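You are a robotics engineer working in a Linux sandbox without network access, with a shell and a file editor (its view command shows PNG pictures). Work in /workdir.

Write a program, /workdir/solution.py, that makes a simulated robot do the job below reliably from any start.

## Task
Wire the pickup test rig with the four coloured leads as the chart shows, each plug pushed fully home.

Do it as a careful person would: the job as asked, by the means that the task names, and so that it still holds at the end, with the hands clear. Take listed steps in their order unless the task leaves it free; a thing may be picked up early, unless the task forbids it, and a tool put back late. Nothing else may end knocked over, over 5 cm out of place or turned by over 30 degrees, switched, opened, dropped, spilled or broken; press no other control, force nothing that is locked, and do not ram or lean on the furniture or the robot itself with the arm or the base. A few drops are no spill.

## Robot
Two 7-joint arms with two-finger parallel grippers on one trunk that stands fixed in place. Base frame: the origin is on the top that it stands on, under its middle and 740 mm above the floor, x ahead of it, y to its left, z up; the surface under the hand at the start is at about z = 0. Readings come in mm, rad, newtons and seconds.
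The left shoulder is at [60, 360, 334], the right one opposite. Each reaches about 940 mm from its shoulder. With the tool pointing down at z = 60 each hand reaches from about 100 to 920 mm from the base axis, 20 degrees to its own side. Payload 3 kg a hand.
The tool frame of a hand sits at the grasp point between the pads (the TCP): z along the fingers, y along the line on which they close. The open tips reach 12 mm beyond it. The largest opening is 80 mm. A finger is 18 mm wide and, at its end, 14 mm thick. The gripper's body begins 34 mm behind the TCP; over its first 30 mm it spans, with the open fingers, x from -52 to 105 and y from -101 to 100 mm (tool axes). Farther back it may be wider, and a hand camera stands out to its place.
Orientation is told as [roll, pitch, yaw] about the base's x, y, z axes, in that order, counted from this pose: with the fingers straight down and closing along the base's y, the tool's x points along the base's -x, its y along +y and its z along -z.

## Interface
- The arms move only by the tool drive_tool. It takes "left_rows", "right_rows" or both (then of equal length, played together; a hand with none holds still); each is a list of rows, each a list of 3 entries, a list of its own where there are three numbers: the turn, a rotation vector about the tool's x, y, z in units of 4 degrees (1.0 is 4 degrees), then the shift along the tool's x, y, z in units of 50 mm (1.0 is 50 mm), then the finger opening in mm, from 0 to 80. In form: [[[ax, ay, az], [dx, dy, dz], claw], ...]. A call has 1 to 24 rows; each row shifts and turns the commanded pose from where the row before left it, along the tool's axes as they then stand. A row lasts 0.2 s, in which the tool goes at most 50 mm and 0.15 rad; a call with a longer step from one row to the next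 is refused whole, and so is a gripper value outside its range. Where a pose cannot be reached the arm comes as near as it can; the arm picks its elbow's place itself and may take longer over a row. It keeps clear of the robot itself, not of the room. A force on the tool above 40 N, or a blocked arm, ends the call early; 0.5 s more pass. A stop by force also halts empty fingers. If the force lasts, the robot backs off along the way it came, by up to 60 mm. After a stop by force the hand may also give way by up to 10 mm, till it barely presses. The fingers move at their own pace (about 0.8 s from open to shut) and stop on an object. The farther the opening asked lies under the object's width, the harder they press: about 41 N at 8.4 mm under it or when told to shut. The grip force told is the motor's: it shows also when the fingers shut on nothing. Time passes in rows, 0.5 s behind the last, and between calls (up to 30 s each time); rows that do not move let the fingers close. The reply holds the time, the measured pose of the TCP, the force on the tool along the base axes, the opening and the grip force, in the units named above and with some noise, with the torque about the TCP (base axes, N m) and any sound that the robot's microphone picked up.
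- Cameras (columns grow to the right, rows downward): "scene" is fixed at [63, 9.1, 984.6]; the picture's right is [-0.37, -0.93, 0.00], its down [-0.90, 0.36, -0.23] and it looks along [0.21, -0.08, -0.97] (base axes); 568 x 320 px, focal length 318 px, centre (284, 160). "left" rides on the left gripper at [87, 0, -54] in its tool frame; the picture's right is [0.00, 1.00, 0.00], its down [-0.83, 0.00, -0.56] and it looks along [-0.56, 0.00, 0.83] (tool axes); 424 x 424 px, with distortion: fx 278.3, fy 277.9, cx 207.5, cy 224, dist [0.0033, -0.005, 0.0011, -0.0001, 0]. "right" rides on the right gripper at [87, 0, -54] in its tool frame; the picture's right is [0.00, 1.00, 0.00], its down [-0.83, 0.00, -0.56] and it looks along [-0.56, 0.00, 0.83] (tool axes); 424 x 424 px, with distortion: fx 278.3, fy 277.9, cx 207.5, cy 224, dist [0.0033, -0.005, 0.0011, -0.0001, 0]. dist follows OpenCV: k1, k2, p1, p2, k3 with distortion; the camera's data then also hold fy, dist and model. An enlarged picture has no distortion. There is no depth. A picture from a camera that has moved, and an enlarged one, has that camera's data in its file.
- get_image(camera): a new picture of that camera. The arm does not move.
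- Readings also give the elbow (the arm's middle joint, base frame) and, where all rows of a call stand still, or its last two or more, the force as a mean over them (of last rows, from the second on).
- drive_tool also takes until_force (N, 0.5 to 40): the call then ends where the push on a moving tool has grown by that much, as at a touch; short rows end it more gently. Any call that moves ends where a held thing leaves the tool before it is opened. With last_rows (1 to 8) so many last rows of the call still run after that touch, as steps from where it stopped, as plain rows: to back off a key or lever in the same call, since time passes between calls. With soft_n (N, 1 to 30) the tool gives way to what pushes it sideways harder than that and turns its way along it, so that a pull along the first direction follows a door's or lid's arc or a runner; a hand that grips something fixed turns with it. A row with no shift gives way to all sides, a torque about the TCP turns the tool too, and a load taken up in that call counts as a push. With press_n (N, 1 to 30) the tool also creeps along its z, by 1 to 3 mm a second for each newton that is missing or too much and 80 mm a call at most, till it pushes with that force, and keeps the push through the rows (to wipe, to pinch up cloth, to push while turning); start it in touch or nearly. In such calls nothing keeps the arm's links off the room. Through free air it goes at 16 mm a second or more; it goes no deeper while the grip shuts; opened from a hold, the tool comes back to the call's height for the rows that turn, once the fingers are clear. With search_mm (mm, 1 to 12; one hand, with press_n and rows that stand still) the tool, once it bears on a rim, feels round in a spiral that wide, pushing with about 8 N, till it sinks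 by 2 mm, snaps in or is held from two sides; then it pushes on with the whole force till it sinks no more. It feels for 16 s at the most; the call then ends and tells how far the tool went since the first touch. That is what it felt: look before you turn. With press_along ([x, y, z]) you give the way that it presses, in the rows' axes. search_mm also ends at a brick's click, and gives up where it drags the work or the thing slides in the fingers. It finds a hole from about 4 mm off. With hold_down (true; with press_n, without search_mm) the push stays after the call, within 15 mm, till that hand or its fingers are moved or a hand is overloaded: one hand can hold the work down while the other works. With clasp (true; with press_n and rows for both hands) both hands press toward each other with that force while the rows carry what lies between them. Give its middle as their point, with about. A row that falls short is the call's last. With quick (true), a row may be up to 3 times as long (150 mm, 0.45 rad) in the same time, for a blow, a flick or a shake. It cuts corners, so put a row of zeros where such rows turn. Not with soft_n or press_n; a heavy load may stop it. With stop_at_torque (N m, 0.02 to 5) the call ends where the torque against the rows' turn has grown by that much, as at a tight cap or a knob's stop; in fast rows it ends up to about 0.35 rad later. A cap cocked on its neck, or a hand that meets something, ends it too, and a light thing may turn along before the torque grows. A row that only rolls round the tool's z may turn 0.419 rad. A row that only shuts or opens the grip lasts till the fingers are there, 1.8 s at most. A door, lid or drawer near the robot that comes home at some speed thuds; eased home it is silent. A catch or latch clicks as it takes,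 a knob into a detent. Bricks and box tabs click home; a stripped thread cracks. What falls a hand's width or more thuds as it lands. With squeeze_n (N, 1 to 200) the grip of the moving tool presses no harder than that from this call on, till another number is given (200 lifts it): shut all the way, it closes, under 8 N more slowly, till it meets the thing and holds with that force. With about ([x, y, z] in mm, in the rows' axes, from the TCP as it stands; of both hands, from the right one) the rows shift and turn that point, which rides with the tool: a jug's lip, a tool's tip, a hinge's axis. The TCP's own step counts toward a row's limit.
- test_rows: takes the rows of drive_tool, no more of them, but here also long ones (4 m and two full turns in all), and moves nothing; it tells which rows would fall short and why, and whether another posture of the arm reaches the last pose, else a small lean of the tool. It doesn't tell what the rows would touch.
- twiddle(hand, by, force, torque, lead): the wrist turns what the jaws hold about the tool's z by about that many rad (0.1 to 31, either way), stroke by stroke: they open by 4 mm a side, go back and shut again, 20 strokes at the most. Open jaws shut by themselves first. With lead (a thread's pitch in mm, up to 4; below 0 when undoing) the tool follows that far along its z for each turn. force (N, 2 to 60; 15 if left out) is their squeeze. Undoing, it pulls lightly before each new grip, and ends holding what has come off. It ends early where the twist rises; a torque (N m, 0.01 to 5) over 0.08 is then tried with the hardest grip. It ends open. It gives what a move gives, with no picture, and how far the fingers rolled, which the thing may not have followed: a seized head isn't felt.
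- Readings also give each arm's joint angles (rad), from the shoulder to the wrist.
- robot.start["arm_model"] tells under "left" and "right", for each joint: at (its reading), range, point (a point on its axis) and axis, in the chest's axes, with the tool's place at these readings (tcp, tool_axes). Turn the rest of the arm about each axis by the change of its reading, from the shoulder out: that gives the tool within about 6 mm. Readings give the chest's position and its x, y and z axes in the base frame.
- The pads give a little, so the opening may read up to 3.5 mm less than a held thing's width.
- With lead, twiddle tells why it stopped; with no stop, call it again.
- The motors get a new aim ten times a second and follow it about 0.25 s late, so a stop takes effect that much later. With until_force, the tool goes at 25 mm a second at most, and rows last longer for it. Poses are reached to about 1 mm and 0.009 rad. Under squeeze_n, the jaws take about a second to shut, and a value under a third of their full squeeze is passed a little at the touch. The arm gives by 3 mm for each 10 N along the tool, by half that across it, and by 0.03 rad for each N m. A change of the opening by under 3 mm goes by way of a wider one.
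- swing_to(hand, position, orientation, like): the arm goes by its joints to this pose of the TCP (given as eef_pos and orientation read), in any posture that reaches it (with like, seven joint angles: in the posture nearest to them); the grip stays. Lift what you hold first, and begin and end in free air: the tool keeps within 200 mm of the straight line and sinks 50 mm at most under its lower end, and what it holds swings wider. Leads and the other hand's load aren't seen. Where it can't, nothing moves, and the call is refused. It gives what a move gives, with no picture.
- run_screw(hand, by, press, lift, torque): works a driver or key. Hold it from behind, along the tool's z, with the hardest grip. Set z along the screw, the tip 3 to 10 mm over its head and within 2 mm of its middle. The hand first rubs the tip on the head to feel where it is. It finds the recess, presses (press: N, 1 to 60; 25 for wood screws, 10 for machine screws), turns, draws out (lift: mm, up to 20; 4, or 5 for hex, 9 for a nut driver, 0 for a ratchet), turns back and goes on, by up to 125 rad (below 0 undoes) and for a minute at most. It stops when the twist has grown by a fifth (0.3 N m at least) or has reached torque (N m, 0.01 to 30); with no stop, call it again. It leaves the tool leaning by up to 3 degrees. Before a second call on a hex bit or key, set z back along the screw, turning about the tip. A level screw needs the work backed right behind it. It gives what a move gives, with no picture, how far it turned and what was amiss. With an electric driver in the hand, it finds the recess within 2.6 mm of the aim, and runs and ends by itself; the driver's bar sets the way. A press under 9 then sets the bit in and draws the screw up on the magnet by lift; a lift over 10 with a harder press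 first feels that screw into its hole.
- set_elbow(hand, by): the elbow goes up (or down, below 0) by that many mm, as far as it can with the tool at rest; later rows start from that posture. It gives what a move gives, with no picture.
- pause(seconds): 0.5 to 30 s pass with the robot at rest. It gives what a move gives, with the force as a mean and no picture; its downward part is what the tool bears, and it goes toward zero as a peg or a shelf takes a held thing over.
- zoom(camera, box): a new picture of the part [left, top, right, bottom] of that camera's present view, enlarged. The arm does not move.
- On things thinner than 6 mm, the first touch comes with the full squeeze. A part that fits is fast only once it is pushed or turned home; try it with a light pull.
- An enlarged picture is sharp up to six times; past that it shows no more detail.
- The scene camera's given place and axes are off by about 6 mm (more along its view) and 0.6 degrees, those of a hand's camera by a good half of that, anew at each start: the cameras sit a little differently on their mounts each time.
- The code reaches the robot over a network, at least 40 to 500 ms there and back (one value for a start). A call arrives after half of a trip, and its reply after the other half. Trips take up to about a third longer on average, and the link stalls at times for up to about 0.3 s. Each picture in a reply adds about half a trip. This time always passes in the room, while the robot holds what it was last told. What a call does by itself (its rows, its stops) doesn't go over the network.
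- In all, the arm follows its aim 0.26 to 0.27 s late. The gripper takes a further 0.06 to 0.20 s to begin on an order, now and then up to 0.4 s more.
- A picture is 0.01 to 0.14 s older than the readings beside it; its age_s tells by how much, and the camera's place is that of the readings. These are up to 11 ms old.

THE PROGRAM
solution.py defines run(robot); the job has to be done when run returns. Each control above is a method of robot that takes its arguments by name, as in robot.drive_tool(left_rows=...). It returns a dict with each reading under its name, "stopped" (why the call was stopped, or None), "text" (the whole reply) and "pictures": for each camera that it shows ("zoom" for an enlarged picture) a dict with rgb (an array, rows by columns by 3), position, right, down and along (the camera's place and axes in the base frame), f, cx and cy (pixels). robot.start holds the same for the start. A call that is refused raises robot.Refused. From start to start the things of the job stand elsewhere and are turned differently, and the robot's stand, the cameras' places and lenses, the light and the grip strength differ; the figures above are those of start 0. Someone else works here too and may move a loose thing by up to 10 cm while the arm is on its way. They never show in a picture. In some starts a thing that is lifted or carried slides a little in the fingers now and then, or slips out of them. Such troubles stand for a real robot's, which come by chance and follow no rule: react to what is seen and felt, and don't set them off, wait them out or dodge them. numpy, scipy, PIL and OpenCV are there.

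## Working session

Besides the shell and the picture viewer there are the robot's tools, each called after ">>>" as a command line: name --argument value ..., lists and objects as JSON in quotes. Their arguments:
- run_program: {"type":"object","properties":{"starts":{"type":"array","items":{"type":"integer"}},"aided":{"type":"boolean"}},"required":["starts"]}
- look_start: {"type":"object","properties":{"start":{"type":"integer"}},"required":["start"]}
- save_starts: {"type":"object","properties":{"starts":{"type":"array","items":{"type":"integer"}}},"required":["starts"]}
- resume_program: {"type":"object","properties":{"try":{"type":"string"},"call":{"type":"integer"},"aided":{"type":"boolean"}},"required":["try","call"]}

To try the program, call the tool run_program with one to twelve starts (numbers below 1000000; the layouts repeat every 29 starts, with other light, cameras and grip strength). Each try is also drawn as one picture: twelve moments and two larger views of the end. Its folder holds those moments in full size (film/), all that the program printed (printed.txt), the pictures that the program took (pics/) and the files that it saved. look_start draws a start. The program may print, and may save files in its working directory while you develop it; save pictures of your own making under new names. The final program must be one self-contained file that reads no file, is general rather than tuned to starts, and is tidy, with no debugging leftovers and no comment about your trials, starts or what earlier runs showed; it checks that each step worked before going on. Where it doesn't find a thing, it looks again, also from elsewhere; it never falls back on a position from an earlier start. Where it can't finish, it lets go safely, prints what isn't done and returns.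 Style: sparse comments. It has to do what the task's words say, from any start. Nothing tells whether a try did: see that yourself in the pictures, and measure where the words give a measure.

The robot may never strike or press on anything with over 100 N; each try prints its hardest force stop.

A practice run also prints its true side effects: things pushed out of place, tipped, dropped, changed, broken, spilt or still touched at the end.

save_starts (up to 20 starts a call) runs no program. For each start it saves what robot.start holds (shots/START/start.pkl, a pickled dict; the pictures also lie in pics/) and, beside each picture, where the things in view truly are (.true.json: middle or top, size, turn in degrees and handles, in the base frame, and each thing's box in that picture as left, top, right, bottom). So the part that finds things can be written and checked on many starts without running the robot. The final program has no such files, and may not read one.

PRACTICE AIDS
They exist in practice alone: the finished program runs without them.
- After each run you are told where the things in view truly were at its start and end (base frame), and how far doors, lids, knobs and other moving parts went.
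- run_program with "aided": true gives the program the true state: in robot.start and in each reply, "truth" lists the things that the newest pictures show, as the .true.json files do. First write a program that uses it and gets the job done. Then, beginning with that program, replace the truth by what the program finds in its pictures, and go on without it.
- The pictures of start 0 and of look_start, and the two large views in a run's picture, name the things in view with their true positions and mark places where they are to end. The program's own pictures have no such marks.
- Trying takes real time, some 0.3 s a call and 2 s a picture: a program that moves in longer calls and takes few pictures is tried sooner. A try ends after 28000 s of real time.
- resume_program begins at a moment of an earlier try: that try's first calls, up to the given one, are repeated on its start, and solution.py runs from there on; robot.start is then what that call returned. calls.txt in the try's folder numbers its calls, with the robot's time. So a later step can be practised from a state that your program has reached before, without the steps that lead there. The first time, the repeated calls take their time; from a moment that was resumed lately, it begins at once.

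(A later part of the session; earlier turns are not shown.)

```bash
cd /workdir; cat src/a_geom.py src/b_view.py src/c_rig.py src/d_chart.py
```

```text
"""Wires the pickup test rig as its chart shows.

One hand lifts a plug by its shaft, the other takes it by the barrel and pushes it into the socket.
Lengths are in mm, in the base frame unless said otherwise.
"""
import collections
import contextlib
import functools
import heapq
import itertools

import cv2
import numpy as np
from PIL import Image, ImageDraw, ImageFont
from scipy.optimize import least_squares, linear_sum_assignment
from scipy.spatial.transform import Rotation

X, Y, Z = np.eye(3)
DOWN = np.diag([-1.0, 1.0, -1.0])

# The plug along its axis, counted from its middle toward the tip.
TIP, BARREL_FRONT, BARREL_REAR, TAIL = 36.0, 8.0, -26.0, -36.0
BARREL_MIDDLE, BARREL_R, SHAFT_R, RELIEF_R, CABLE_R = -9.0, 7.0, 3.2, 4.3, 2.2
CABLE_LENGTH, CABLE_STEP = 400.0, 6.0
COLOURS = ["white", "yellow", "red", "blue"]

# The rig in its own frame: x away from the robot, y along the row of sockets.
SOCKET_NAMES = ["NECK pickup", "MIDDLE pickup", "BRIDGE pickup", "selector IN A", "selector IN B", "selector IN C",
                "selector OUT", "meter IN"]
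SOCKET_Z, HOME_Z = 43.0, 51.0
SOCKET_Y = np.array([220.0, 160, 100, 3, -39, -81, -123, -220])
# The three boxes, then the pickups and the knob that stand on them.
RIG_BOXES = np.array([
    [[-31, 54, 0], [101, 266, 44]], [[-35, -145, 0], [76, 25, 44]], [[-35, -266, 0], [74, -174, 44]],
    [[22, 58, 0], [96, 262, 58]], [[35, -127, 0], [65, -97, 64]]], float)
CHART_FOOT, CHART_TOP = 85.0, 285.0


class Trouble(Exception):
    """A step did not work out."""


class Refusal(Trouble):
    """The robot would not make a move."""


def unit(v):
    v = np.asarray(v, float)
    return v / (np.linalg.norm(v, axis=-1, keepdims=True) + 1e-12)


def spin(vector):
    return Rotation.from_rotvec(vector).as_matrix()


def turn(axis, degrees):
    return cv2.Rodrigues(unit(axis) * np.radians(degrees))[0]


def frame(z, x):
    z = unit(z)
    x = unit(x - z * (x @ z))
    return np.column_stack([x, np.cross(z, x), z])


def upright(yaw=0.0, pitch=0.0):
    """Tool axes with the fingers down; a positive pitch points them toward the camera's side."""
    return turn(Z, yaw) @ turn(Y, pitch) @ DOWN


def angle_between(a, b):
    return np.degrees(np.linalg.norm(Rotation.from_matrix(a.T @ b).as_rotvec()))


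def box_distance(points, boxes):
    gap = np.maximum(boxes[:, 0] - points[..., None, :], points[..., None, :] - boxes[:, 1])
    return (np.linalg.norm(np.maximum(gap, 0), axis=-1) + np.minimum(gap.max(-1), 0)).min(-1)


def segment_distance(points, a, b):
    t = np.clip((points - a) @ (b - a) / ((b - a) @ (b - a)), 0, 1)
    return np.linalg.norm(points - a - t[..., None] * (b - a), axis=-1)


def hand_boxes(gap):
    """The hand in its tool frame; the first six boxes are the fingers."""
    g = gap / 2
    finger = [[[-9, g, -7], [9, g + 14, 11.8]], [[-10, g + 5, -20], [10, g + 20, -7]],
              [[-11, g + 9, -36], [11, g + 26, -20]]]
    other = [[[a[0], -b[1], a[2]], [b[0], -a[1], b[2]]] for a, b in finger]
    body = [[[-23, -101, -105], [23, 101, -35]], [[-52, -17, -88], [-23, 17, -43]],
            [[76, -14, -86], [112, 14, -49]], [[23, -10, -100], [90, 10, -72]], [[-44, -44, -260], [44, 44, -105]]]
    return np.array(finger + other + body, float)


def surface_points(boxes, step=8.0):
    points = []
    for low, high in boxes:
        axes = [np.linspace(a, b, int(np.ceil((b - a) / step)) + 1) for a, b in zip(low, high)]
        grid = np.stack(np.meshgrid(*axes), -1).reshape(-1, 3)
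        points.append(grid[((grid == low) | (grid == high)).any(1)])
    return np.vstack(points)


class Camera:
    """A hand camera: its lens, its seat in the tool frame and the colour in which it sees the table."""

    def __init__(self, picture, tcp, axes):
        self.f = picture["f"]
        self.centre = np.array([picture["cx"], picture["cy"]])
        self.size = np.array(picture["rgb"].shape[1::-1])
        seat = np.column_stack([picture[k] for k in ("right", "down", "along")])
        self.axes = Rotation.from_matrix(axes.T @ seat).as_matrix()
        self.place = axes.T @ (picture["position"] - tcp)
        self.grey = np.full(3, 110.0)


class View:
    """A picture with the poses that both hands had; the first of them carried the camera."""

    def __init__(self, picture, camera, hands):
        self.rgb, self.f = picture["rgb"], picture["f"]
        self.centre = np.array([picture["cx"], picture["cy"]])
        self.camera, self.hands = camera, hands
        self.tcp, self.tool = hands[0][:2]
        self.maps, self.plugs = {}, {}

    @property
    def eye(self):
        return self.tcp + self.tool @ self.camera.place

    @property
    def axes(self):
        return self.tool @ self.camera.axes

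    def project(self, points):
        d = (points - self.eye) @ self.axes
        return self.centre + self.f * d[..., :2] / np.maximum(d[..., 2:], 1e-3)

    def at_height(self, pixels, z):
        flat = (pixels - self.centre) / self.f
        ray = np.concatenate([flat, np.ones_like(flat[..., :1])], -1) @ self.axes.T
        return self.eye + ray * (z - self.eye[2]) / np.minimum(ray[..., 2:], -1e-3)

    def sample(self, image, points, mode=cv2.INTER_LINEAR):
        """The image at a two-dimensional array of points."""
        return cv2.remap(image, self.project(points).astype(np.float32), None, mode, borderMode=cv2.BORDER_REPLICATE)

    def frames(self, points, border=2):
        pixels = self.project(points)
        return ((pixels > border) & (pixels < np.array(self.rgb.shape[1::-1]) - 1 - border)).all(-1)

    def sees(self, points, border=2):
        """Which points lie in the picture with no hand in front of them."""
        seen = self.frames(points, border)
        for tcp, tool, gap in self.hands:
            boxes = hand_boxes(gap)[:8 if tcp is self.tcp else None]
            eye = (self.eye - tcp) @ tool
            ray = ((points - self.eye) @ tool)[..., None, :] + 1e-9
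            for low, high in boxes:
                t = np.stack([low - eye, high - eye]) / ray
                enter, leave = t.min(-2).max(-1), t.max(-2).min(-1)
                seen &= ~((enter < leave) & (enter < 1) & (leave > 0))
        return seen

    def map(self, name):
        """How much each pixel looks like a lead's colour or like black: about 0 for the table, 1 for a match."""
        if name not in self.maps:
            rgb = cv2.GaussianBlur(self.rgb.astype(np.float32), (0, 0), 0.6) / self.camera.grey.astype(np.float32)
            r, g, b = np.moveaxis(np.log(rgb + 0.06), -1, 0)
            low, high = np.minimum(np.minimum(r, g), b), np.maximum(np.maximum(r, g), b)
            self.maps = {
                "red": ramp(r - g, 0.25, 0.75),
                "yellow": ramp(g - b, 0.4, 0.9) * ramp(r - g, 0.65, 0.45) * ramp(r - g, -0.15, 0.0),
                "blue": ramp(b - g, 0.12, 0.42),
                "white": 2 * (low - 0.1) - 2 * ramp(high - low, 0.2, 0.5) * np.maximum(low, 0),
                "black": ramp(high, -0.25, -0.75),
                "light": (r + g + b) / 3}
        return self.maps[name]


def ramp(value, zero, one):
    return np.clip((value - zero) / (one - zero), 0, 1)


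def level_grid(xs, ys, z):
    x, y = np.meshgrid(xs, ys, indexing="ij")
    return np.stack([x, y, np.full_like(x, z)], -1)


class Rig:
    def __init__(self, x, y, yaw):
        self.origin, self.yaw, self.axes = np.array([x, y, 0.0]), yaw, turn(Z, yaw)
        self.sockets = self.to_base(np.array([[0, along, SOCKET_Z] for along in SOCKET_Y]))

    def to_base(self, points):
        return self.origin + np.asarray(points, float) @ self.axes.T

    def to_rig(self, points):
        return (points - self.origin) @ self.axes

    def distance(self, points):
        return box_distance(self.to_rig(points), RIG_BOXES)

    def hides(self, points, eye):
        """Which points lie behind a box as seen from high above."""
        return self.distance(points + (eye - points) * ((42 - points[..., 2:]) / eye[2]).clip(0)) < 0

    def floor(self, points):
        """The height of the table or of the boxes' tops under these points."""
        return np.where(self.distance(points * [1, 1, 0] + 20 * Z) < 0, RIG_BOXES[0, 1, 2], 0.0)


def hole_scores(view, grid, step):
    """How much each grid point looks like a hole that is darker than its nut all the way round."""
    light = cv2.GaussianBlur(view.sample(view.map("light"), grid, cv2.INTER_CUBIC), (0, 0), 0.4 / step)
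    n = int(7 / step)
    y, x = np.mgrid[-n:n + 1, -n:n + 1] * step
    radius, bearing = np.hypot(x, y), np.arctan2(y, x)
    scores = []
    for k in range(8):
        sector = np.cos(bearing - k * np.pi / 4) > 0.9
        nut = sector & (radius > 4.3) & (radius < 5.9)
        hole = sector & (radius < 3.0) | (radius < 1.2)
        scores.append(cv2.filter2D(light, -1, (nut / nut.sum() - hole / hole.sum()).astype(np.float32)))
    return np.sort(scores, 0)[:3].mean(0)


def find_rig(view):
    grid = level_grid(np.arange(240.0, 620), np.arange(-560.0, 440), SOCKET_Z)
    scores = np.clip(cv2.dilate(hole_scores(view, grid, 1.0), np.ones((5, 5))), 0, 1) * view.frames(grid, 8)
    scores, grid = cv2.GaussianBlur(scores.astype(np.float32), (0, 0), 1)[::2, ::2], grid[::2, ::2]
    best = (0.0, None)
    for yaw in np.arange(-20, 20.1, 0.5):
        shifts = SOCKET_Y[:, None] * turn(Z, yaw)[:2, 1] / 2
        total = sum(cv2.warpAffine(scores, np.array([[1, 0, -dy], [0, 1, -dx]]), scores.shape[::-1])
                    for dx, dy in shifts)
        top = np.unravel_index(total.argmax(), total.shape)
        if total[top] > best[0]:
            best = (total[top], Rig(*grid[top][:2], yaw))
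    return best[1] if best[0] > 3.8 else None


def find_hole(view, near, reach):
    """The pixel of the socket hole within reach of a point, or None."""
    if not view.sees(near + np.array([[6, 6, 0], [6, -6, 0], [-6, 6, 0], [-6, -6, 0]]), 4).all():
        return None
    offsets = np.arange(-reach - 8, reach + 8.1, 0.25)
    grid = level_grid(near[0] + offsets, near[1] + offsets, SOCKET_Z)
    scores = hole_scores(view, grid, 0.25) * (np.linalg.norm(grid - near, axis=-1) < reach + 1.5)
    top = np.unravel_index(scores.argmax(), scores.shape)
    if scores[top] < 0.4 or np.linalg.norm(grid[top] - near) > reach:
        return None
    weight = np.clip(scores - 0.8 * scores[top], 0, None) * (np.linalg.norm(grid - grid[top], axis=-1) < 2.5)
    return view.project((grid * weight[..., None]).sum((0, 1)) / weight.sum())


def calibrate(views, rig):
    """Fits the seats of the cameras and the place of the rig to the socket holes in all views."""
    cameras = list(dict.fromkeys(view.camera for view in views))
    given = [(camera.place, camera.axes) for camera in cameras]

    def place(x):
        for camera, (seat, axes), change in zip(cameras, given, x[3:].reshape(-1, 6)):
            camera.place, camera.axes = seat + 4 * change[:3], axes @ spin(0.006 * change[3:])
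        return Rig(*x[:3])

    def misses(x):
        sockets = place(x).sockets
        return np.array([view.at_height(pixel, SOCKET_Z)[:2] - sockets[k, :2] for view, k, pixel in holes])

    x = np.r_[rig.origin[:2], rig.yaw, np.zeros(6 * len(cameras))]
    for reach in (14, 3):
        sockets = place(x).sockets
        holes = [(view, k, find_hole(view, socket, reach)) for view in views for k, socket in enumerate(sockets)]
        holes = [hole for hole in holes if hole[2] is not None]
        if len(holes) < 6:
            break
        x = least_squares(lambda x: np.r_[misses(x).ravel() / 0.2, x[3:]], x, loss="soft_l1").x
    good = [hole for hole, miss in zip(holes, misses(x)) if np.linalg.norm(miss) < 0.8]
    if len({k for _, k, _ in good}) < 6 or any(sum(v.camera is c for v, _, _ in good) < 10 for c in cameras):
        place(np.zeros_like(x))
        return None
    return place(x)


def chart_points(rig, ys, ups):
    """Points on the plane in which the chart leans behind the boxes, as seen from the front."""
    up, y = np.meshgrid(ups, ys, indexing="ij")
    return rig.to_base(np.stack([CHART_FOOT + 30 + 0.53 * up, y, 0.85 * up], -1))


def chart_middle(view, rig):
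    """Where along the rig the chart's coloured bars stand, or None."""
    ys = np.arange(-400.0, 400, 2)
    grid = chart_points(rig, ys, np.arange(50.0, 330, 2))
    bars = sum((view.sample(view.map(colour), grid) * view.frames(grid)).max(0) > 0.6
               for colour in ("red", "yellow", "blue"))
    return np.median(ys[bars >= 2]) if (bars >= 2).sum() > 20 else None


def word_shape(ink):
    """A line of text, cut to its ink and brought to a standard size and contrast."""
    x, y, width, height = cv2.boundingRect((ink > 0.5 * np.percentile(ink, 97)).astype(np.uint8))
    shape = cv2.resize(ink[y:y + height, x:x + width], (160, 20), interpolation=cv2.INTER_AREA)
    shape = cv2.GaussianBlur(shape, (0, 0), 0.8)
    return shape / (np.percentile(shape, 95) + 1e-6)


def printed(text):
    page = Image.new("L", (900, 160))
    ImageDraw.Draw(page).text((20, 20), text, 255, ImageFont.load_default(80), stroke_width=2)
    return word_shape(np.asarray(page, np.float32))


def mismatch(seen, model):
    """The difference of two lines of text, with the columns of one stretched to suit the other."""
    costs = ((seen[:, :, None] - model[:, None]) ** 2).mean(0)
    total = np.r_[costs[0, :3], np.full(costs.shape[1] - 3, np.inf)]
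    for cost in costs[1:]:
        before = np.r_[np.inf, np.inf, total]
        total = cost + np.min([total + 0.06, before[1:-1], before[:-2] + 0.06], 0)
    return total[-3:].min()


def chart_labels(view, rig, middle, side):
    """The framed labels on one side of the chart, each as its text and the colour of the bar that ends at it."""
    grid = chart_points(rig, middle + 130 * side + np.arange(130.0, -130, -0.5), np.arange(340.0, -20, -0.5))
    ink = cv2.morphologyEx(view.sample(view.map("light"), grid, cv2.INTER_CUBIC), cv2.MORPH_BLACKHAT, np.ones((21, 21)))
    paper = ((ink < 0.08) & view.frames(grid)).astype(np.uint8)
    labels = []
    for contour in cv2.findContours(paper, cv2.RETR_LIST, cv2.CHAIN_APPROX_SIMPLE)[0]:
        corners = cv2.boxPoints(cv2.minAreaRect(contour))
        corners = corners[np.argsort(np.arctan2(*(corners - corners.mean(0)).T[::-1]))]
        width, height = np.linalg.norm(corners[[1, 3]] - corners[0], axis=1)
        if 190 < width < 330 and 50 < height < 110 and cv2.contourArea(contour) > 0.85 * width * height:
            flatten = cv2.getAffineTransform(corners[:3], np.float32([[-5, -8], [245, -8], [245, 68]]))
            text = word_shape(cv2.warpAffine(1 - np.exp(-ink), flatten, (240, 60)))
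            beside = cv2.transform(np.float32([[[120 + side * d, 30] for d in (140, 150, 160)]]),
                                   cv2.invertAffineTransform(flatten))[0].astype(int)
            bar = grid[beside[:, 1].clip(0, len(grid) - 1), beside[:, 0].clip(0, grid.shape[1] - 1)][None]
            shares = {c: 0.3 if c == "white" else view.sample(view.map(c), bar).mean() for c in COLOURS}
            labels.append((text, max(shares, key=shares.get)))
    return labels


def read_chart(left, right):
    """The two sockets of each lead from the labels on both sides of the chart, or None if they make no sense."""
    if any(sorted(colour for _, colour in labels) != sorted(COLOURS) for labels in (left, right)):
        return None
    models = [printed(name) for name in SOCKET_NAMES]
    costs = np.array([[mismatch(text, model) for model in models] for text, _ in left + right])
    rows, sockets = linear_sum_assignment(costs)
    if (costs[rows, sockets] - costs.min(1)).max() > 0.5 or costs[rows, sockets].max() > 9:
        return None
    return {colour: [int(k) for k, (_, bar) in zip(sockets, left + right) if bar == colour] for colour in COLOURS}
```

```bash
cd /workdir; cat src/d_plug.py src/d_trace.py
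```

```text
class Plug:
    def __init__(self, colour, middle, axis, score=0.0):
        self.colour, self.middle, self.axis, self.score = colour, middle, unit(axis), score

    def at(self, along):
        return self.middle + along * self.axis

    def distance(self, points):
        return np.minimum(segment_distance(points, self.at(TAIL + 4), self.at(BARREL_FRONT - 4)) - BARREL_R,
                          segment_distance(points, self.at(0), self.at(TIP - SHAFT_R)) - SHAFT_R)

    def same_as(self, other):
        return np.linalg.norm(self.at(BARREL_MIDDLE) - other.at(BARREL_MIDDLE)) < 11

    def in_base(self, tcp, axes):
        return Plug(self.colour, tcp + axes @ self.middle, axes @ self.axis, self.score)

    def in_fingers(self, tcp, axes):
        """The plug in the frame of a tool whose shut fingers have centred it."""
        return Plug(self.colour, (self.middle - tcp) @ axes * [1, 0, 1], self.axis @ axes * [1, 0, 1], self.score)


def outline_probes(blur):
    """Pairs of points just in and outside the barrel's outline, in the axes of probe_points."""
    inner, outer = [], []
    for d, side in itertools.product((0.5 * blur, 1.5 * blur), (-1, 1)):
        for along in np.linspace(BARREL_REAR + 2, BARREL_FRONT - 2, 7):
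            inner.append([along, side * (BARREL_R - d), 0, 0])
            outer.append([along, side * (BARREL_R + d), 0, 0])
        for end, way in ((BARREL_FRONT, 1), (BARREL_REAR, -1)):
            for across in (4.2, 5.4):
                rim = way * np.sqrt(BARREL_R ** 2 - across ** 2)
                inner.append([end, side * across, rim, -way * d])
                outer.append([end, side * across, rim, way * d])
    return np.array(inner), np.array(outer)


BODY_PROBES = np.array([[s, n, 0, 0] for s in np.linspace(-22, 4, 6) for n in (-4, 0, 4)])
TAIL_PROBES = np.array([[s, n, 0, 0] for s in (-30, -32, -34) for n in (-1.3, 1.3)])
SHAFT_PROBES = np.array([[s, n, 0, 0] for s in (16, 22, 28, 33) for n in (-1.3, 1.3)])


def probe_points(view, middles, axes, probes):
    """Probes count along the axis, across it, toward the end's rim, and along the axis as the picture shows it."""
    sight = unit(middles - view.eye)
    across = unit(np.cross(axes, sight))
    flat, depth = np.cross(sight, across), np.cross(across, axes)
    rim = depth * np.sign((depth * flat).sum(-1, keepdims=True))
    return middles[:, None] + probes @ np.stack([axes, across, rim, flat], 1)


def probes_seen(view, plug, probes):
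    slant = plug.axis @ unit(plug.middle - view.eye)
    beyond = probes[:, 0] - BARREL_FRONT if slant > 0 else BARREL_REAR - probes[:, 0]
    behind_barrel = (beyond > 0) & (beyond * np.sqrt(1 - slant ** 2) < BARREL_R * abs(slant) + 1)
    return view.sees(probe_points(view, plug.middle[None], plug.axis[None], probes)) & ~behind_barrel


def plug_scores(view, near, middles, axes, blur):
    """How well plugs at these poses near another one fit the view (about 1 at best), and how much of it shows."""
    groups = [*outline_probes(blur), BODY_PROBES, TAIL_PROBES, SHAFT_PROBES]
    cuts = np.cumsum([len(group) for group in groups])[:-1]
    points = probe_points(view, middles, axes, np.vstack(groups))
    values, black = (np.split(view.sample(view.map(name), points), cuts, 1) for name in (near.colour, "black"))
    seen = np.split(probes_seen(view, near, np.vstack(groups)), cuts, 1)
    ground = np.median(values[1], 1, keepdims=True)
    terms = [(0.55, np.clip(values[0] - values[1], -1, 1), seen[0] & seen[1]),
             (0.2, 2 * ramp(values[2] - ground, 0, 0.8) - 1, seen[2]),
             (0.2, black[3] - ramp(values[3], 0, 1), seen[3]), (0.05, 1 - 2 * black[4], seen[4])]
    return (sum(weight * (value * shown).mean(1) for weight, value, shown in terms),
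            sum(weight * shown.mean() for weight, _, shown in terms))


def buried(middles, axes):
    """How deep plugs at these poses would reach into the table."""
    heights = middles[:, 2:] + axes[:, 2:] * [TIP - 1, BARREL_FRONT, BARREL_REAR]
    return np.maximum([SHAFT_R, BARREL_R, BARREL_R] - heights - 0.3, 0).max(1)


def refine(plug, views, shifts, tilts, rounds=6, blur=2.0):
    """The best fit near a pose; the rows of shifts (mm) and tilts (rad) span the freedom that it has."""
    random = np.random.default_rng(0)
    shifts, tilts = np.reshape(shifts, (-1, 3)), np.reshape(tilts, (-1, 3))
    start = plug
    mean = np.zeros(len(shifts) + len(tilts))
    spread = np.eye(len(mean))

    def poses(x):
        return start.middle + x[:, :len(shifts)] @ shifts, unit(start.axis + x[:, len(shifts):] @ tilts)

    for width in np.geomspace(blur, 0.8, rounds):
        x = random.multivariate_normal(mean, spread, 300)
        total = sum(plug_scores(view, plug, *poses(x), width)[0] - 0.2 * buried(*poses(x)) for view in views)
        best = x[np.argsort(0.004 * (x ** 2).sum(1) - total)[:25]]
        mean, spread = best.mean(0), 1.5 * np.cov(best.T) + 1e-4 * np.eye(len(mean))
        plug = Plug(plug.colour, *(v[0] for v in poses(mean[None])))
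    fits = [plug_scores(view, plug, plug.middle[None], plug.axis[None], 1.6) for view in views]
    plug.score = sum(fit[0] for fit, _ in fits) / max(sum(shown for _, shown in fits), 0.7)
    return plug


def refine_loose(plug, views, rig, mm):
    """Fits a loose plug; it is taken to lie flat unless it clearly does not."""
    side = unit(np.cross(Z, plug.axis))
    free = refine(plug, views, mm * np.eye(3), mm / 35 * np.array([side, np.cross(plug.axis, side)]), 7)
    rest = rig.floor(free.at(BARREL_MIDDLE)) * (free.middle[2] > 25) + BARREL_R
    flat = Plug(plug.colour, free.middle * [1, 1, 0] + rest * Z, free.axis * [1, 1, 0])
    flat = refine(flat, views, 2 * np.eye(3)[:2], 0.05 * side, 5)
    return flat if flat.score > free.score - 0.12 or free.at(BARREL_MIDDLE)[2] < rest + 1.5 else free


def rough_scores(view, colour, middles, axes):
    inside = [[s, n, 0, 0] for s in (-23, -9, 5) for n in (-3.5, 3.5)]
    outside = [[s, side * n, 0, 0] for s, n in ((-21, 10), (-9, 10), (3, 10), (-30, 5), (12, 5)) for side in (-1, 1)]
    points = probe_points(view, middles, axes, np.array(inside + outside + [[-30, 0, 0, 0], [-33, 0, 0, 0]], float))
    values, black = view.sample(view.map(colour), points), view.sample(view.map("black"), points[:, -2:])
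    ground = np.median(values[:, 6:16], 1, keepdims=True)
    values = ramp(values - np.minimum(ground, 0.3), 0, 0.8)
    return 0.75 * (values[:, :6].mean(1) - values[:, 6:16].mean(1)) + 0.25 * black.mean(1)


def lying_plugs(view, colour, allowed):
    """What looks like plugs of one colour on the table, best first."""
    grid = level_grid(np.arange(0.0, 640, 1.5), np.arange(-520.0, 420, 1.5), BARREL_R)
    disc = cv2.getStructuringElement(cv2.MORPH_ELLIPSE, (7, 7)).astype(np.float32)
    filled = cv2.filter2D(np.maximum(view.sample(view.map(colour), grid), -0.5), -1, disc / disc.sum())
    bumps = cv2.morphologyEx(filled, cv2.MORPH_TOPHAT, np.ones((27, 27))) * (filled > 0.3) * view.frames(grid)
    seeds, bumps = grid[::2, ::2][bumps[::2, ::2] > 0.6], bumps[::2, ::2][bumps[::2, ::2] > 0.6]
    seeds = seeds[allowed(seeds)][np.argsort(-bumps[allowed(seeds)])[:2500]]
    if not len(seeds):
        return []
    bearings = np.radians(np.arange(0, 360, 12))
    axes = np.tile(np.column_stack([np.cos(bearings), np.sin(bearings), 0 * bearings]), (len(seeds), 1))
    barrels = np.repeat(seeds, len(bearings), 0)
    middles = barrels - axes * BARREL_MIDDLE
    scores = np.concatenate([rough_scores(view, colour, middles[i:i + 6000], axes[i:i + 6000])
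                             for i in range(0, len(axes), 6000)])
    found = []
    for _ in range(6):
        k = scores.argmax()
        if scores[k] < 0.35:
            break
        rough, side = Plug(colour, middles[k], axes[k]), np.cross(Z, axes[k])
        scores[rough.distance(barrels) < 3] = 0
        plug = refine(rough, [view], [2.5 * axes[k], 1.5 * side], 0.1 * side, 4)
        if plug.score > 0.4 and not any(plug.same_as(other) for other in found):
            found.append(plug)
    return sorted(found, key=lambda plug: -plug.score)


def place_in_depth(plug, view, views, rig):
    """Slides and tilts a plug along the lines of sight of one view till it fits all of them."""
    heights = np.array(list(itertools.product(np.arange(4.0, 130, 3), repeat=2)))
    rear, front = (view.at_height(view.project(plug.at(along)), z[:, None])
                   for along, z in zip((BARREL_REAR, BARREL_FRONT), heights.T))
    fits = abs(np.linalg.norm(front - rear, axis=1) / (BARREL_FRONT - BARREL_REAR) - 1) < 0.2
    axes = unit(front - rear)[fits]
    middles = (front + rear)[fits] / 2 - BARREL_MIDDLE * axes
    total = sum(rough_scores(other, plug.colour, middles, axes) * other.frames(middles) for other in views)
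    above = heights[fits] - BARREL_R - rig.floor(middles)[:, None]
    k = (total + 0.25 * (abs(above).max(1) < 1.6) - 0.5 * (rig.distance(middles) < -3)).argmax()
    return Plug(plug.colour, middles[k], axes[k], total[k] / len(views))


def standing_height(home, views):
    """How far a plug in a socket stands above its home at least, or None if it is not there.

    It is known by its dark cable relief in the middle of the barrel's coloured end.
    """
    heights, face = np.arange(-4, 26, 0.25), BARREL_REAR + 3
    ring = [[face, 5.7 * np.sin(a), 5.7 * np.cos(a), 0] for a in np.radians(np.arange(-90, 91, 30))]
    relief = [[face - s, n, r, 0] for s, r in ((1, 3.0), (3, 2.5), (5, 2.0)) for n in (-1.5, 0, 1.5)]
    found = []
    for view in views:
        points = probe_points(view, home.middle + heights[:, None] * Z, np.tile(-Z, (len(heights), 1)),
                              np.array(ring + relief, float))
        light, colour = (np.split(view.sample(view.map(name), points), [len(ring)], 1)
                         for name in ("light", home.colour))
        scores = (light[0].mean(1) - light[1].mean(1)) * (0.4 + 0.6 * ramp(colour[0].mean(1), 0, 0.3))
        scores *= view.sees(points).all(1)
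        if scores.max() > 0.6:
            slant = np.linalg.norm(unit(home.middle - view.eye)[:2])
            found.append((scores.max() * slant, heights[scores.argmax()] - 1.2 / (slant + 0.01)))
    return max(found)[1] if found else None


def cable_scores(view, colour, points, tangents, rig):
    """How much a view looks like a cable at these points; where it cannot tell, a little above nothing."""
    across = unit(np.cross(tangents, points - view.eye))
    probes = points[:, None] + np.array([-5.0, -0.8, 0.8, 5])[:, None] * across[:, None]
    values = view.sample(view.map(colour), probes)
    middle = values[:, 1:3].mean(1)
    ridge = np.clip(middle - (values[:, 0] + values[:, 3]) / 2, 0, 0.7) / 0.7 * ramp(middle, 0, 0.3)
    return np.where(view.sees(points) & ~rig.hides(points, view.eye), ridge, 0.15)


def trace_cable(plug, views, rig, length):
    """Points along the cable from a plug's tail on, as far as the views bear them out."""
    random = np.random.default_rng(0)
    paths = plug.at(TAIL) + random.normal(0, 1.5, (200, 1, 3))
    tangents, gains = unit(random.normal(0, 0.15, (200, 3)) - plug.axis), np.zeros((200, 1))
    for _ in range(int(length / CABLE_STEP)):
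        parent = np.repeat(np.arange(len(paths)), 16)
        bend = random.normal(0, 0.17, (len(parent), 3))
        ahead = unit(tangents[parent] + bend)
        points = paths[parent, -1] + CABLE_STEP * ahead
        scores = np.array([cable_scores(view, plug.colour, points, ahead, rig) for view in views])
        buried = np.maximum(1 - points[:, 2], 0) + np.maximum(-rig.distance(points) - 3, 0)
        gain = (scores.mean(0) + np.sort(scores, 0)[-2]) / 2 - 0.8 * (bend ** 2).sum(1) - 0.2 * buried
        order = np.argsort(-gains[parent].sum(1) - gain)
        cells = np.column_stack([points[order] / 2, ahead[order] * 4]).round()
        keep = order[np.sort(np.unique(cells, axis=0, return_index=True)[1])[:400]]
        paths = np.concatenate([paths[parent[keep]], points[keep, None]], 1)
        tangents, gains = ahead[keep], np.column_stack([gains[parent[keep]], gain[keep]])
    return paths[0, :np.cumsum(gains[0] - 0.3).argmax() + 1]
```

>>> run_program --starts '[1028,1029,1030,1031,1032,1033,1034,1035,1036,1037,1038,1039]' --aided false

```text
start 1028: the program ran to its end; ended at 658 s after 389 calls; force stops 0; side effects: none; picture: runs/037_start1028/film.png
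truly, at the start (base frame, mm): red patch lead middle [159.0, 150.0, 3.0]; red jack plug middle [197.0, 18.0, 7.0], turned -148.0 degrees; red jack plug middle [233.0, 35.0, 7.0], turned 2.0 degrees; yellow patch lead middle [302.0, 142.0, 3.0]; yellow jack plug middle [314.0, 6.0, 7.0], turned -160.0 degrees; yellow jack plug middle [353.0, 15.0, 7.0], turned -153.0 degrees; blue patch lead middle [212.0, -248.0, 4.0]; blue jack plug middle [201.0, -109.0, 7.0], turned 177.0 degrees; blue jack plug middle [239.0, -117.0, 7.0], turned 176.0 degrees; white patch lead middle [243.0, -233.0, 6.0]; white jack plug middle [272.0, -110.0, 8.0], turned 161.0 degrees; white jack plug middle [305.0, -107.0, 7.0], turned 153.0 degrees; wiring chart middle [613.0, 6.0, 133.0], turned -88.0 degrees; pickup cover middle [385.0, 355.0, 17.0], turned -90.0 degrees
truly, at the end (base frame, mm): red patch lead middle [359.0, 28.0, 88.0]; red jack plug middle [410.0, -109.0, 51.0], turned 7.0 degrees; red jack plug middle [410.0, 150.0, 51.0], turned 91.0 degrees; yellow patch lead middle [373.0, -27.0, 78.0]; yellow jack plug middle [410.0, 90.0, 51.0], turned 90.0 degrees; yellow jack plug middle [410.0, -151.0, 51.0], turned 137.0 degrees; blue patch lead middle [394.0, -85.0, 126.0]; blue jack plug middle [410.0, -67.0, 51.0], turned -100.0 degrees; blue jack plug middle [410.0, 30.0, 51.0], turned 166.0 degrees; white patch lead middle [414.0, -218.0, 120.0]; white jack plug middle [410.0, -193.0, 51.0], turned -98.0 degrees; white jack plug middle [410.0, -290.0, 51.0], turned 149.0 degrees
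All plugs are home.

start 1029: the program ran to its end; ended at 641 s after 394 calls; force stops 0; side effects: none; picture: runs/037_start1029/film.png
truly, at the start (base frame, mm): red patch lead middle [301.0, 77.0, 8.0]; red jack plug middle [208.0, -21.0, 7.0], turned 147.0 degrees; red jack plug middle [241.0, -43.0, 7.0], turned 155.0 degrees; yellow patch lead middle [264.0, 147.0, 3.0]; yellow jack plug middle [304.0, 16.0, 7.0], turned -150.0 degrees; yellow jack plug middle [340.0, 33.0, 7.0], turned -139.0 degrees; blue patch lead middle [227.0, -350.0, 3.0]; blue jack plug middle [194.0, -217.0, 7.0], turned -3.0 degrees; blue jack plug middle [234.0, -213.0, 7.0], turned -9.0 degrees; white patch lead middle [353.0, -304.0, 3.0]; white jack plug middle [313.0, -179.0, 7.0], turned 17.0 degrees; white jack plug middle [351.0, -165.0, 7.0], turned 14.0 degrees; wiring chart middle [618.0, -74.0, 133.0], turned -91.0 degrees
truly, at the end (base frame, mm): red patch lead middle [382.0, 22.0, 98.0]; red jack plug middle [410.0, -109.0, 51.0], turned -34.0 degrees; red jack plug middle [410.0, 150.0, 51.0], turned -89.0 degrees; yellow patch lead middle [370.0, -28.0, 90.0]; yellow jack plug middle [410.0, 90.0, 51.0], turned 91.0 degrees; yellow jack plug middle [410.0, -151.0, 51.0], turned 147.0 degrees; blue patch lead middle [345.0, -53.0, 120.0]; blue jack plug middle [410.0, 30.0, 51.0], turned 118.0 degrees; blue jack plug middle [410.0, -67.0, 51.0], turned 92.0 degrees; white patch lead middle [344.0, -265.0, 97.0]; white jack plug middle [410.0, -290.0, 51.0], turned 91.0 degrees; white jack plug middle [410.0, -193.0, 51.0], turned 81.0 degrees
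All plugs are home.

start 1030: the program ran to its end; ended at 910 s after 479 calls; force stops 0; side effects: none; picture: runs/037_start1030/film.png
truly, at the start (base frame, mm): red patch lead middle [208.0, 114.0, 3.0]; red jack plug middle [175.0, -18.0, 7.0], turned -179.0 degrees; red jack plug middle [215.0, -22.0, 7.0], turned -29.0 degrees; yellow patch lead middle [363.0, 186.0, 3.0]; yellow jack plug middle [322.0, 63.0, 7.0], turned 161.0 degrees; yellow jack plug middle [359.0, 47.0, 7.0], turned -49.0 degrees; blue patch lead middle [210.0, -279.0, 3.0]; blue jack plug middle [176.0, -148.0, 7.0], turned -5.0 degrees; blue jack plug middle [211.0, -141.0, 7.0], turned -105.0 degrees; white patch lead middle [293.0, -315.0, 6.0]; white jack plug middle [328.0, -182.0, 7.0], turned -12.0 degrees; white jack plug middle [358.0, -202.0, 8.0], turned -18.0 degrees; wiring chart middle [602.0, -122.0, 133.0], turned -92.0 degrees; pickup cover middle [385.0, 355.0, 17.0], turned -90.0 degrees
truly, at the end (base frame, mm): red patch lead middle [359.0, 29.0, 90.0]; red jack plug middle [410.0, -109.0, 51.0], turned 3.0 degrees; red jack plug middle [410.0, 150.0, 51.0], turned 86.0 degrees; yellow patch lead middle [369.0, -21.0, 85.0]; yellow jack plug middle [410.0, 90.0, 51.0], turned 91.0 degrees; yellow jack plug middle [410.0, -151.0, 51.0], turned 119.0 degrees; blue patch lead middle [344.0, -44.0, 133.0]; blue jack plug middle [410.0, 30.0, 51.0], turned 96.0 degrees; blue jack plug middle [410.0, -67.0, 51.0], turned 92.0 degrees; white patch lead middle [356.0, -249.0, 155.0]; white jack plug middle [410.0, -290.0, 51.0], turned -94.0 degrees; white jack plug middle [410.0, -193.0, 51.0], turned -31.0 degrees
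All plugs are home.

start 1031: the program ran to its end; ended at 922 s after 502 calls; force stops 0; side effects: none; picture: runs/037_start1031/film.png
truly, at the start (base frame, mm): red patch lead middle [264.0, 74.0, 5.0]; red jack plug middle [176.0, -34.0, 7.0], turned -27.0 degrees; red jack plug middle [214.0, -50.0, 7.0], turned -34.0 degrees; yellow patch lead middle [301.0, 125.0, 4.0]; yellow jack plug middle [319.0, -11.0, 7.0], turned -170.0 degrees; yellow jack plug middle [358.0, 1.0, 7.0], turned -162.0 degrees; blue patch lead middle [217.0, -427.0, 3.0]; blue jack plug middle [213.0, -290.0, 7.0], turned -16.0 degrees; blue jack plug middle [253.0, -294.0, 7.0], turned -28.0 degrees; white patch lead middle [288.0, -323.0, 3.0]; white jack plug middle [321.0, -189.0, 7.0], turned -35.0 degrees; white jack plug middle [355.0, -210.0, 7.0], turned 153.0 degrees; wiring chart middle [626.0, -144.0, 133.0], turned -89.0 degrees
truly, at the end (base frame, mm): red patch lead middle [378.0, -55.0, 110.0]; red jack plug middle [410.0, 100.0, 51.0], turned -28.0 degrees; red jack plug middle [410.0, -159.0, 51.0], turned 58.0 degrees; yellow patch lead middle [377.0, -72.0, 113.0]; yellow jack plug middle [410.0, 40.0, 51.0], turned 99.0 degrees; yellow jack plug middle [410.0, -201.0, 51.0], turned 151.0 degrees; blue patch lead middle [349.0, -99.0, 139.0]; blue jack plug middle [410.0, -20.0, 51.0], turned 104.0 degrees; blue jack plug middle [410.0, -117.0, 51.0], turned 90.0 degrees; white patch lead middle [444.0, -327.0, 71.0]; white jack plug middle [410.0, -243.0, 51.0], turned 84.0 degrees; white jack plug middle [410.0, -340.0, 51.0], turned 84.0 degrees
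All plugs are home.

start 1032: the program ran to its end; ended at 792 s after 436 calls; force stops 0; side effects: none; picture: runs/037_start1032/film.png
truly, at the start (base frame, mm): red patch lead middle [190.0, 58.0, 5.0]; red jack plug middle [154.0, -71.0, 8.0], turned 10.0 degrees; red jack plug middle [207.0, -74.0, 7.0], turned -174.0 degrees; yellow patch lead middle [302.0, 127.0, 3.0]; yellow jack plug middle [317.0, -7.0, 7.0], turned -111.0 degrees; yellow jack plug middle [354.0, 0.0, 7.0], turned -126.0 degrees; blue patch lead middle [276.0, -334.0, 3.0]; blue jack plug middle [210.0, -214.0, 7.0], turned 11.0 degrees; blue jack plug middle [248.0, -200.0, 7.0], turned 5.0 degrees; white patch lead middle [358.0, -304.0, 24.0]; white jack plug middle [305.0, -186.0, 7.0], turned -158.0 degrees; white jack plug middle [343.0, -171.0, 7.0], turned -157.0 degrees; wiring chart middle [617.0, -187.0, 133.0], turned -93.0 degrees
truly, at the end (base frame, mm): red patch lead middle [444.0, -52.0, 87.0]; red jack plug middle [410.0, -159.0, 51.0], turned 62.0 degrees; red jack plug middle [410.0, 100.0, 51.0], turned 87.0 degrees; yellow patch lead middle [371.0, -79.0, 98.0]; yellow jack plug middle [410.0, 40.0, 51.0], turned 92.0 degrees; yellow jack plug middle [410.0, -201.0, 51.0], turned 130.0 degrees; blue patch lead middle [347.0, -98.0, 134.0]; blue jack plug middle [410.0, -20.0, 51.0], turned 112.0 degrees; blue jack plug middle [410.0, -117.0, 51.0], turned 85.0 degrees; white patch lead middle [365.0, -321.0, 69.0]; white jack plug middle [410.0, -340.0, 51.0], turned 135.0 degrees; white jack plug middle [410.0, -243.0, 51.0], turned 90.0 degrees
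All plugs are home.

start 1033: the program ran to its end; ended at 750 s after 393 calls; force stops 0; side effects: none; picture: runs/037_start1033/film.png
truly, at the start (base frame, mm): red patch lead middle [166.0, 100.0, 3.0]; red jack plug middle [164.0, -37.0, 7.0], turned -166.0 degrees; red jack plug middle [203.0, -32.0, 7.0], turned -16.0 degrees; yellow patch lead middle [348.0, 168.0, 3.0]; yellow jack plug middle [306.0, 37.0, 7.0], turned 177.0 degrees; yellow jack plug middle [346.0, 31.0, 7.0], turned -176.0 degrees; blue patch lead middle [219.0, -284.0, 3.0]; blue jack plug middle [176.0, -154.0, 7.0], turned 1.0 degrees; blue jack plug middle [215.0, -147.0, 7.0], turned -5.0 degrees; white patch lead middle [299.0, -237.0, 3.0]; white jack plug middle [283.0, -101.0, 7.0], turned -10.0 degrees; white jack plug middle [323.0, -102.0, 7.0], turned -9.0 degrees; wiring chart middle [623.0, -69.0, 133.0], turned -92.0 degrees
truly, at the end (base frame, mm): red patch lead middle [359.0, 31.0, 87.0]; red jack plug middle [410.0, -109.0, 51.0], turned -4.0 degrees; red jack plug middle [410.0, 150.0, 51.0], turned 88.0 degrees; yellow patch lead middle [374.0, -27.0, 79.0]; yellow jack plug middle [410.0, 90.0, 51.0], turned 88.0 degrees; yellow jack plug middle [410.0, -151.0, 51.0], turned 137.0 degrees; blue patch lead middle [362.0, -29.0, 159.0]; blue jack plug middle [410.0, -67.0, 51.0], turned 91.0 degrees; blue jack plug middle [410.0, 30.0, 51.0], turned 10.0 degrees; white patch lead middle [361.0, -268.0, 72.0]; white jack plug middle [410.0, -290.0, 51.0], turned 166.0 degrees; white jack plug middle [410.0, -193.0, 51.0], turned 97.0 degrees
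All plugs are home.

start 1034: the program ran to its end; ended at 637 s after 392 calls; force stops 0; side effects: none; picture: runs/037_start1034/film.png
truly, at the start (base frame, mm): red patch lead middle [271.0, 135.0, 4.0]; red jack plug middle [189.0, 22.0, 7.0], turned -33.0 degrees; red jack plug middle [226.0, 9.0, 7.0], turned -28.0 degrees; yellow patch lead middle [334.0, 98.0, 5.0]; yellow jack plug middle [317.0, -37.0, 7.0], turned 0.0 degrees; yellow jack plug middle [358.0, -37.0, 7.0], turned 2.0 degrees; blue patch lead middle [203.0, -270.0, 3.0]; blue jack plug middle [197.0, -133.0, 7.0], turned -15.0 degrees; blue jack plug middle [237.0, -137.0, 7.0], turned -21.0 degrees; white patch lead middle [336.0, -343.0, 3.0]; white jack plug middle [291.0, -213.0, 7.0], turned 3.0 degrees; white jack plug middle [330.0, -206.0, 7.0], turned 3.0 degrees; wiring chart middle [621.0, -123.0, 133.0], turned -88.0 degrees
truly, at the end (base frame, mm): red patch lead middle [387.0, -4.0, 86.0]; red jack plug middle [410.0, -109.0, 51.0], turned 169.0 degrees; red jack plug middle [410.0, 150.0, 51.0], turned 25.0 degrees; yellow patch lead middle [390.0, -15.0, 73.0]; yellow jack plug middle [410.0, 90.0, 51.0], turned 81.0 degrees; yellow jack plug middle [410.0, -151.0, 51.0], turned 62.0 degrees; blue patch lead middle [341.0, -39.0, 130.0]; blue jack plug middle [410.0, 30.0, 51.0], turned 103.0 degrees; blue jack plug middle [410.0, -67.0, 51.0], turned 88.0 degrees; white patch lead middle [348.0, -252.0, 141.0]; white jack plug middle [410.0, -193.0, 51.0], turned 157.0 degrees; white jack plug middle [410.0, -290.0, 51.0], turned 87.0 degrees
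All plugs are home.

start 1035: the program ran to its end; ended at 597 s after 363 calls; force stops 0; side effects: none; picture: runs/037_start1035/film.png
truly, at the start (base frame, mm): red patch lead middle [242.0, 126.0, 3.0]; red jack plug middle [175.0, 8.0, 7.0], turned 166.0 degrees; red jack plug middle [212.0, -7.0, 7.0], turned -44.0 degrees; yellow patch lead middle [337.0, 85.0, 3.0]; yellow jack plug middle [284.0, -40.0, 7.0], turned 168.0 degrees; yellow jack plug middle [322.0, -52.0, 7.0], turned 172.0 degrees; blue patch lead middle [268.0, -351.0, 3.0]; blue jack plug middle [215.0, -224.0, 7.0], turned 5.0 degrees; blue jack plug middle [254.0, -214.0, 7.0], turned -1.0 degrees; white patch lead middle [330.0, -291.0, 3.0]; white jack plug middle [297.0, -158.0, 7.0], turned -3.0 degrees; white jack plug middle [337.0, -154.0, 7.0], turned -2.0 degrees; wiring chart middle [617.0, -116.0, 133.0], turned -92.0 degrees
truly, at the end (base frame, mm): red patch lead middle [363.0, 30.0, 81.0]; red jack plug middle [410.0, -109.0, 51.0], turned 9.0 degrees; red jack plug middle [410.0, 150.0, 51.0], turned 90.0 degrees; yellow patch lead middle [369.0, -17.0, 66.0]; yellow jack plug middle [410.0, -151.0, 51.0], turned 5.0 degrees; yellow jack plug middle [410.0, 90.0, 51.0], turned 91.0 degrees; blue patch lead middle [344.0, -54.0, 119.0]; blue jack plug middle [410.0, 30.0, 51.0], turned 107.0 degrees; blue jack plug middle [410.0, -67.0, 51.0], turned 91.0 degrees; white patch lead middle [343.0, -265.0, 106.0]; white jack plug middle [410.0, -193.0, 51.0], turned 179.0 degrees; white jack plug middle [410.0, -290.0, 51.0], turned 88.0 degrees
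All plugs are home.

start 1036: the program ran to its end; ended at 822 s after 494 calls; force stops 0; side effects: none; picture: runs/037_start1036/film.png
truly, at the start (base frame, mm): red patch lead middle [209.0, 124.0, 3.0]; red jack plug middle [219.0, -12.0, 7.0], turned -160.0 degrees; red jack plug middle [258.0, -3.0, 7.0], turned -10.0 degrees; yellow patch lead middle [327.0, 117.0, 3.0]; yellow jack plug middle [314.0, -19.0, 7.0], turned -170.0 degrees; yellow jack plug middle [354.0, -17.0, 7.0], turned -164.0 degrees; blue patch lead middle [297.0, -320.0, 3.0]; blue jack plug middle [211.0, -209.0, 7.0], turned 22.0 degrees; blue jack plug middle [257.0, -193.0, 7.0], turned -44.0 degrees; white patch lead middle [348.0, -267.0, 4.0]; white jack plug middle [312.0, -138.0, 7.0], turned -161.0 degrees; white jack plug middle [357.0, -127.0, 7.0], turned -175.0 degrees; wiring chart middle [604.0, -64.0, 133.0], turned -93.0 degrees; pickup cover middle [385.0, 355.0, 17.0], turned -90.0 degrees
truly, at the end (base frame, mm): red patch lead middle [361.0, 31.0, 81.0]; red jack plug middle [410.0, -109.0, 51.0], turned -4.0 degrees; red jack plug middle [410.0, 150.0, 51.0], turned 90.0 degrees; yellow patch lead middle [375.0, -24.0, 75.0]; yellow jack plug middle [410.0, 90.0, 51.0], turned 95.0 degrees; yellow jack plug middle [410.0, -151.0, 51.0], turned 117.0 degrees; blue patch lead middle [346.0, -51.0, 120.0]; blue jack plug middle [410.0, 30.0, 51.0], turned 134.0 degrees; blue jack plug middle [410.0, -67.0, 51.0], turned 92.0 degrees; white patch lead middle [450.0, -279.0, 75.0]; white jack plug middle [410.0, -193.0, 51.0], turned 90.0 degrees; white jack plug middle [410.0, -290.0, 51.0], turned 49.0 degrees
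All plugs are home.

start 1037: the program ran to its end; ended at 616 s after 382 calls; force stops 0; side effects: none; picture: runs/037_start1037/film.png
truly, at the start (base frame, mm): red patch lead middle [193.0, 119.0, 3.0]; red jack plug middle [190.0, -18.0, 7.0], turned -166.0 degrees; red jack plug middle [230.0, -13.0, 7.0], turned -15.0 degrees; yellow patch lead middle [282.0, 124.0, 3.0]; yellow jack plug middle [276.0, -13.0, 7.0], turned -168.0 degrees; yellow jack plug middle [315.0, -9.0, 7.0], turned -161.0 degrees; blue patch lead middle [210.0, -286.0, 3.0]; blue jack plug middle [190.0, -149.0, 7.0], turned -9.0 degrees; blue jack plug middle [231.0, -152.0, 7.0], turned 179.0 degrees; white patch lead middle [274.0, -314.0, 4.0]; white jack plug middle [316.0, -186.0, 7.0], turned -27.0 degrees; white jack plug middle [354.0, -199.0, 7.0], turned -26.0 degrees; wiring chart middle [607.0, -138.0, 133.0], turned -91.0 degrees
truly, at the end (base frame, mm): red patch lead middle [363.0, 30.0, 80.0]; red jack plug middle [410.0, -109.0, 51.0], turned 4.0 degrees; red jack plug middle [410.0, 150.0, 51.0], turned 89.0 degrees; yellow patch lead middle [369.0, -17.0, 65.0]; yellow jack plug middle [410.0, -151.0, 51.0], turned 8.0 degrees; yellow jack plug middle [410.0, 90.0, 51.0], turned 93.0 degrees; blue patch lead middle [344.0, -49.0, 109.0]; blue jack plug middle [410.0, 30.0, 51.0], turned 147.0 degrees; blue jack plug middle [410.0, -67.0, 51.0], turned 89.0 degrees; white patch lead middle [347.0, -256.0, 136.0]; white jack plug middle [410.0, -290.0, 51.0], turned 82.0 degrees; white jack plug middle [410.0, -193.0, 51.0], turned 46.0 degrees
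All plugs are home.

start 1038: the program ran to its end; ended at 610 s after 355 calls; force stops 0; side effects: none; picture: runs/037_start1038/film.png
truly, at the start (base frame, mm): red patch lead middle [212.0, 94.0, 3.0]; red jack plug middle [173.0, -37.0, 7.0], turned 179.0 degrees; red jack plug middle [212.0, -43.0, 7.0], turned -31.0 degrees; yellow patch lead middle [329.0, 113.0, 3.0]; yellow jack plug middle [294.0, -16.0, 7.0], turned 170.0 degrees; yellow jack plug middle [333.0, -26.0, 7.0], turned 176.0 degrees; blue patch lead middle [242.0, -318.0, 3.0]; blue jack plug middle [210.0, -184.0, 7.0], turned -4.0 degrees; blue jack plug middle [250.0, -181.0, 7.0], turned -10.0 degrees; white patch lead middle [355.0, -338.0, 3.0]; white jack plug middle [302.0, -216.0, 7.0], turned 19.0 degrees; white jack plug middle [339.0, -201.0, 7.0], turned 18.0 degrees; wiring chart middle [612.0, -17.0, 133.0], turned -88.0 degrees
truly, at the end (base frame, mm): red patch lead middle [362.0, 30.0, 82.0]; red jack plug middle [410.0, -109.0, 51.0], turned 15.0 degrees; red jack plug middle [410.0, 150.0, 51.0], turned 92.0 degrees; yellow patch lead middle [368.0, -18.0, 66.0]; yellow jack plug middle [410.0, -151.0, 51.0], turned 14.0 degrees; yellow jack plug middle [410.0, 90.0, 51.0], turned 93.0 degrees; blue patch lead middle [343.0, -40.0, 138.0]; blue jack plug middle [410.0, 30.0, 51.0], turned 85.0 degrees; blue jack plug middle [410.0, -67.0, 51.0], turned 93.0 degrees; white patch lead middle [348.0, -249.0, 140.0]; white jack plug middle [410.0, -193.0, 51.0], turned 164.0 degrees; white jack plug middle [410.0, -290.0, 51.0], turned 94.0 degrees
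All plugs are home.

start 1039: the program ran to its end; ended at 796 s after 489 calls; force stops 0; side effects: none; picture: runs/037_start1039/film.png
truly, at the start (base frame, mm): red patch lead middle [277.0, 89.0, 3.0]; red jack plug middle [202.0, -26.0, 7.0], turned 164.0 degrees; red jack plug middle [238.0, -42.0, 7.0], turned -53.0 degrees; yellow patch lead middle [342.0, 141.0, 4.0]; yellow jack plug middle [301.0, 14.0, 7.0], turned 169.0 degrees; yellow jack plug middle [340.0, 4.0, 7.0], turned 172.0 degrees; blue patch lead middle [263.0, -298.0, 3.0]; blue jack plug middle [203.0, -175.0, 7.0], turned 9.0 degrees; blue jack plug middle [241.0, -163.0, 7.0], turned 2.0 degrees; white patch lead middle [347.0, -357.0, 3.0]; white jack plug middle [319.0, -230.0, 7.0], turned 12.0 degrees; white jack plug middle [358.0, -220.0, 7.0], turned -22.0 degrees; wiring chart middle [597.0, -121.0, 133.0], turned -96.0 degrees
truly, at the end (base frame, mm): red patch lead middle [363.0, 30.0, 81.0]; red jack plug middle [410.0, -109.0, 51.0], turned 14.0 degrees; red jack plug middle [410.0, 150.0, 51.0], turned 91.0 degrees; yellow patch lead middle [366.0, -15.0, 68.0]; yellow jack plug middle [410.0, -151.0, 51.0], turned 15.0 degrees; yellow jack plug middle [410.0, 90.0, 51.0], turned 86.0 degrees; blue patch lead middle [351.0, -24.0, 141.0]; blue jack plug middle [410.0, -67.0, 51.0], turned 91.0 degrees; blue jack plug middle [410.0, 30.0, 51.0], turned -36.0 degrees; white patch lead middle [347.0, -259.0, 127.0]; white jack plug middle [410.0, -290.0, 51.0], turned 87.0 degrees; white jack plug middle [410.0, -193.0, 51.0], turned 45.0 degrees
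All plugs are home.
```

```bash
cd /workdir; cp solution.py final_037.py; cp -r src src_037; head -12 runs/037_start1030/calls.txt | cut -c1-220; for d in runs/037_*; do echo $d $(grep -c "thud" $d/calls.txt) $(grep -c "left the tool" $d/calls.txt) $(grep -c "pop" $d/calls.txt) $(grep -ci "refus" $d/calls.txt); done; ls runs/037_start1030 runs/037_start1030/pics | head -20; df -h /workdir | tail -1
```

```text
1 1.3 s drive_tool
2 5.8 s swing_to
3 7.1 s drive_tool
4 10.7 s swing_to
5 15.2 s swing_to
6 15.6 s zoom
7 18.3 s swing_to
8 18.7 s zoom
9 21.1 s swing_to
10 21.5 s zoom
11 24.1 s swing_to
12 24.6 s zoom
runs/037_start1028 0 0 0 0
runs/037_start1029 0 0 0 0
runs/037_start1030 0 0 0 0
runs/037_start1031 0 0 0 0
runs/037_start1032 0 0 0 0
runs/037_start1033 0 0 0 0
runs/037_start1034 0 0 0 0
runs/037_start1035 0 0 0 0
runs/037_start1036 0 0 0 0
runs/037_start1037 0 0 0 0
runs/037_start1038 0 0 0 0
runs/037_start1039 0 0 0 0
runs/037_start1030:
calls.txt
film
film.png
pics
printed.txt
solution.py

runs/037_start1030/pics:
000_left.json
000_left.png
000_right.json
000_right.png
000_scene.json
000_scene.png
008_zoom.json
008_zoom.png
010_zoom.json
010_zoom.png
013_zoom.json
/dev/vda        252G  2.9G   79G   4% /
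```

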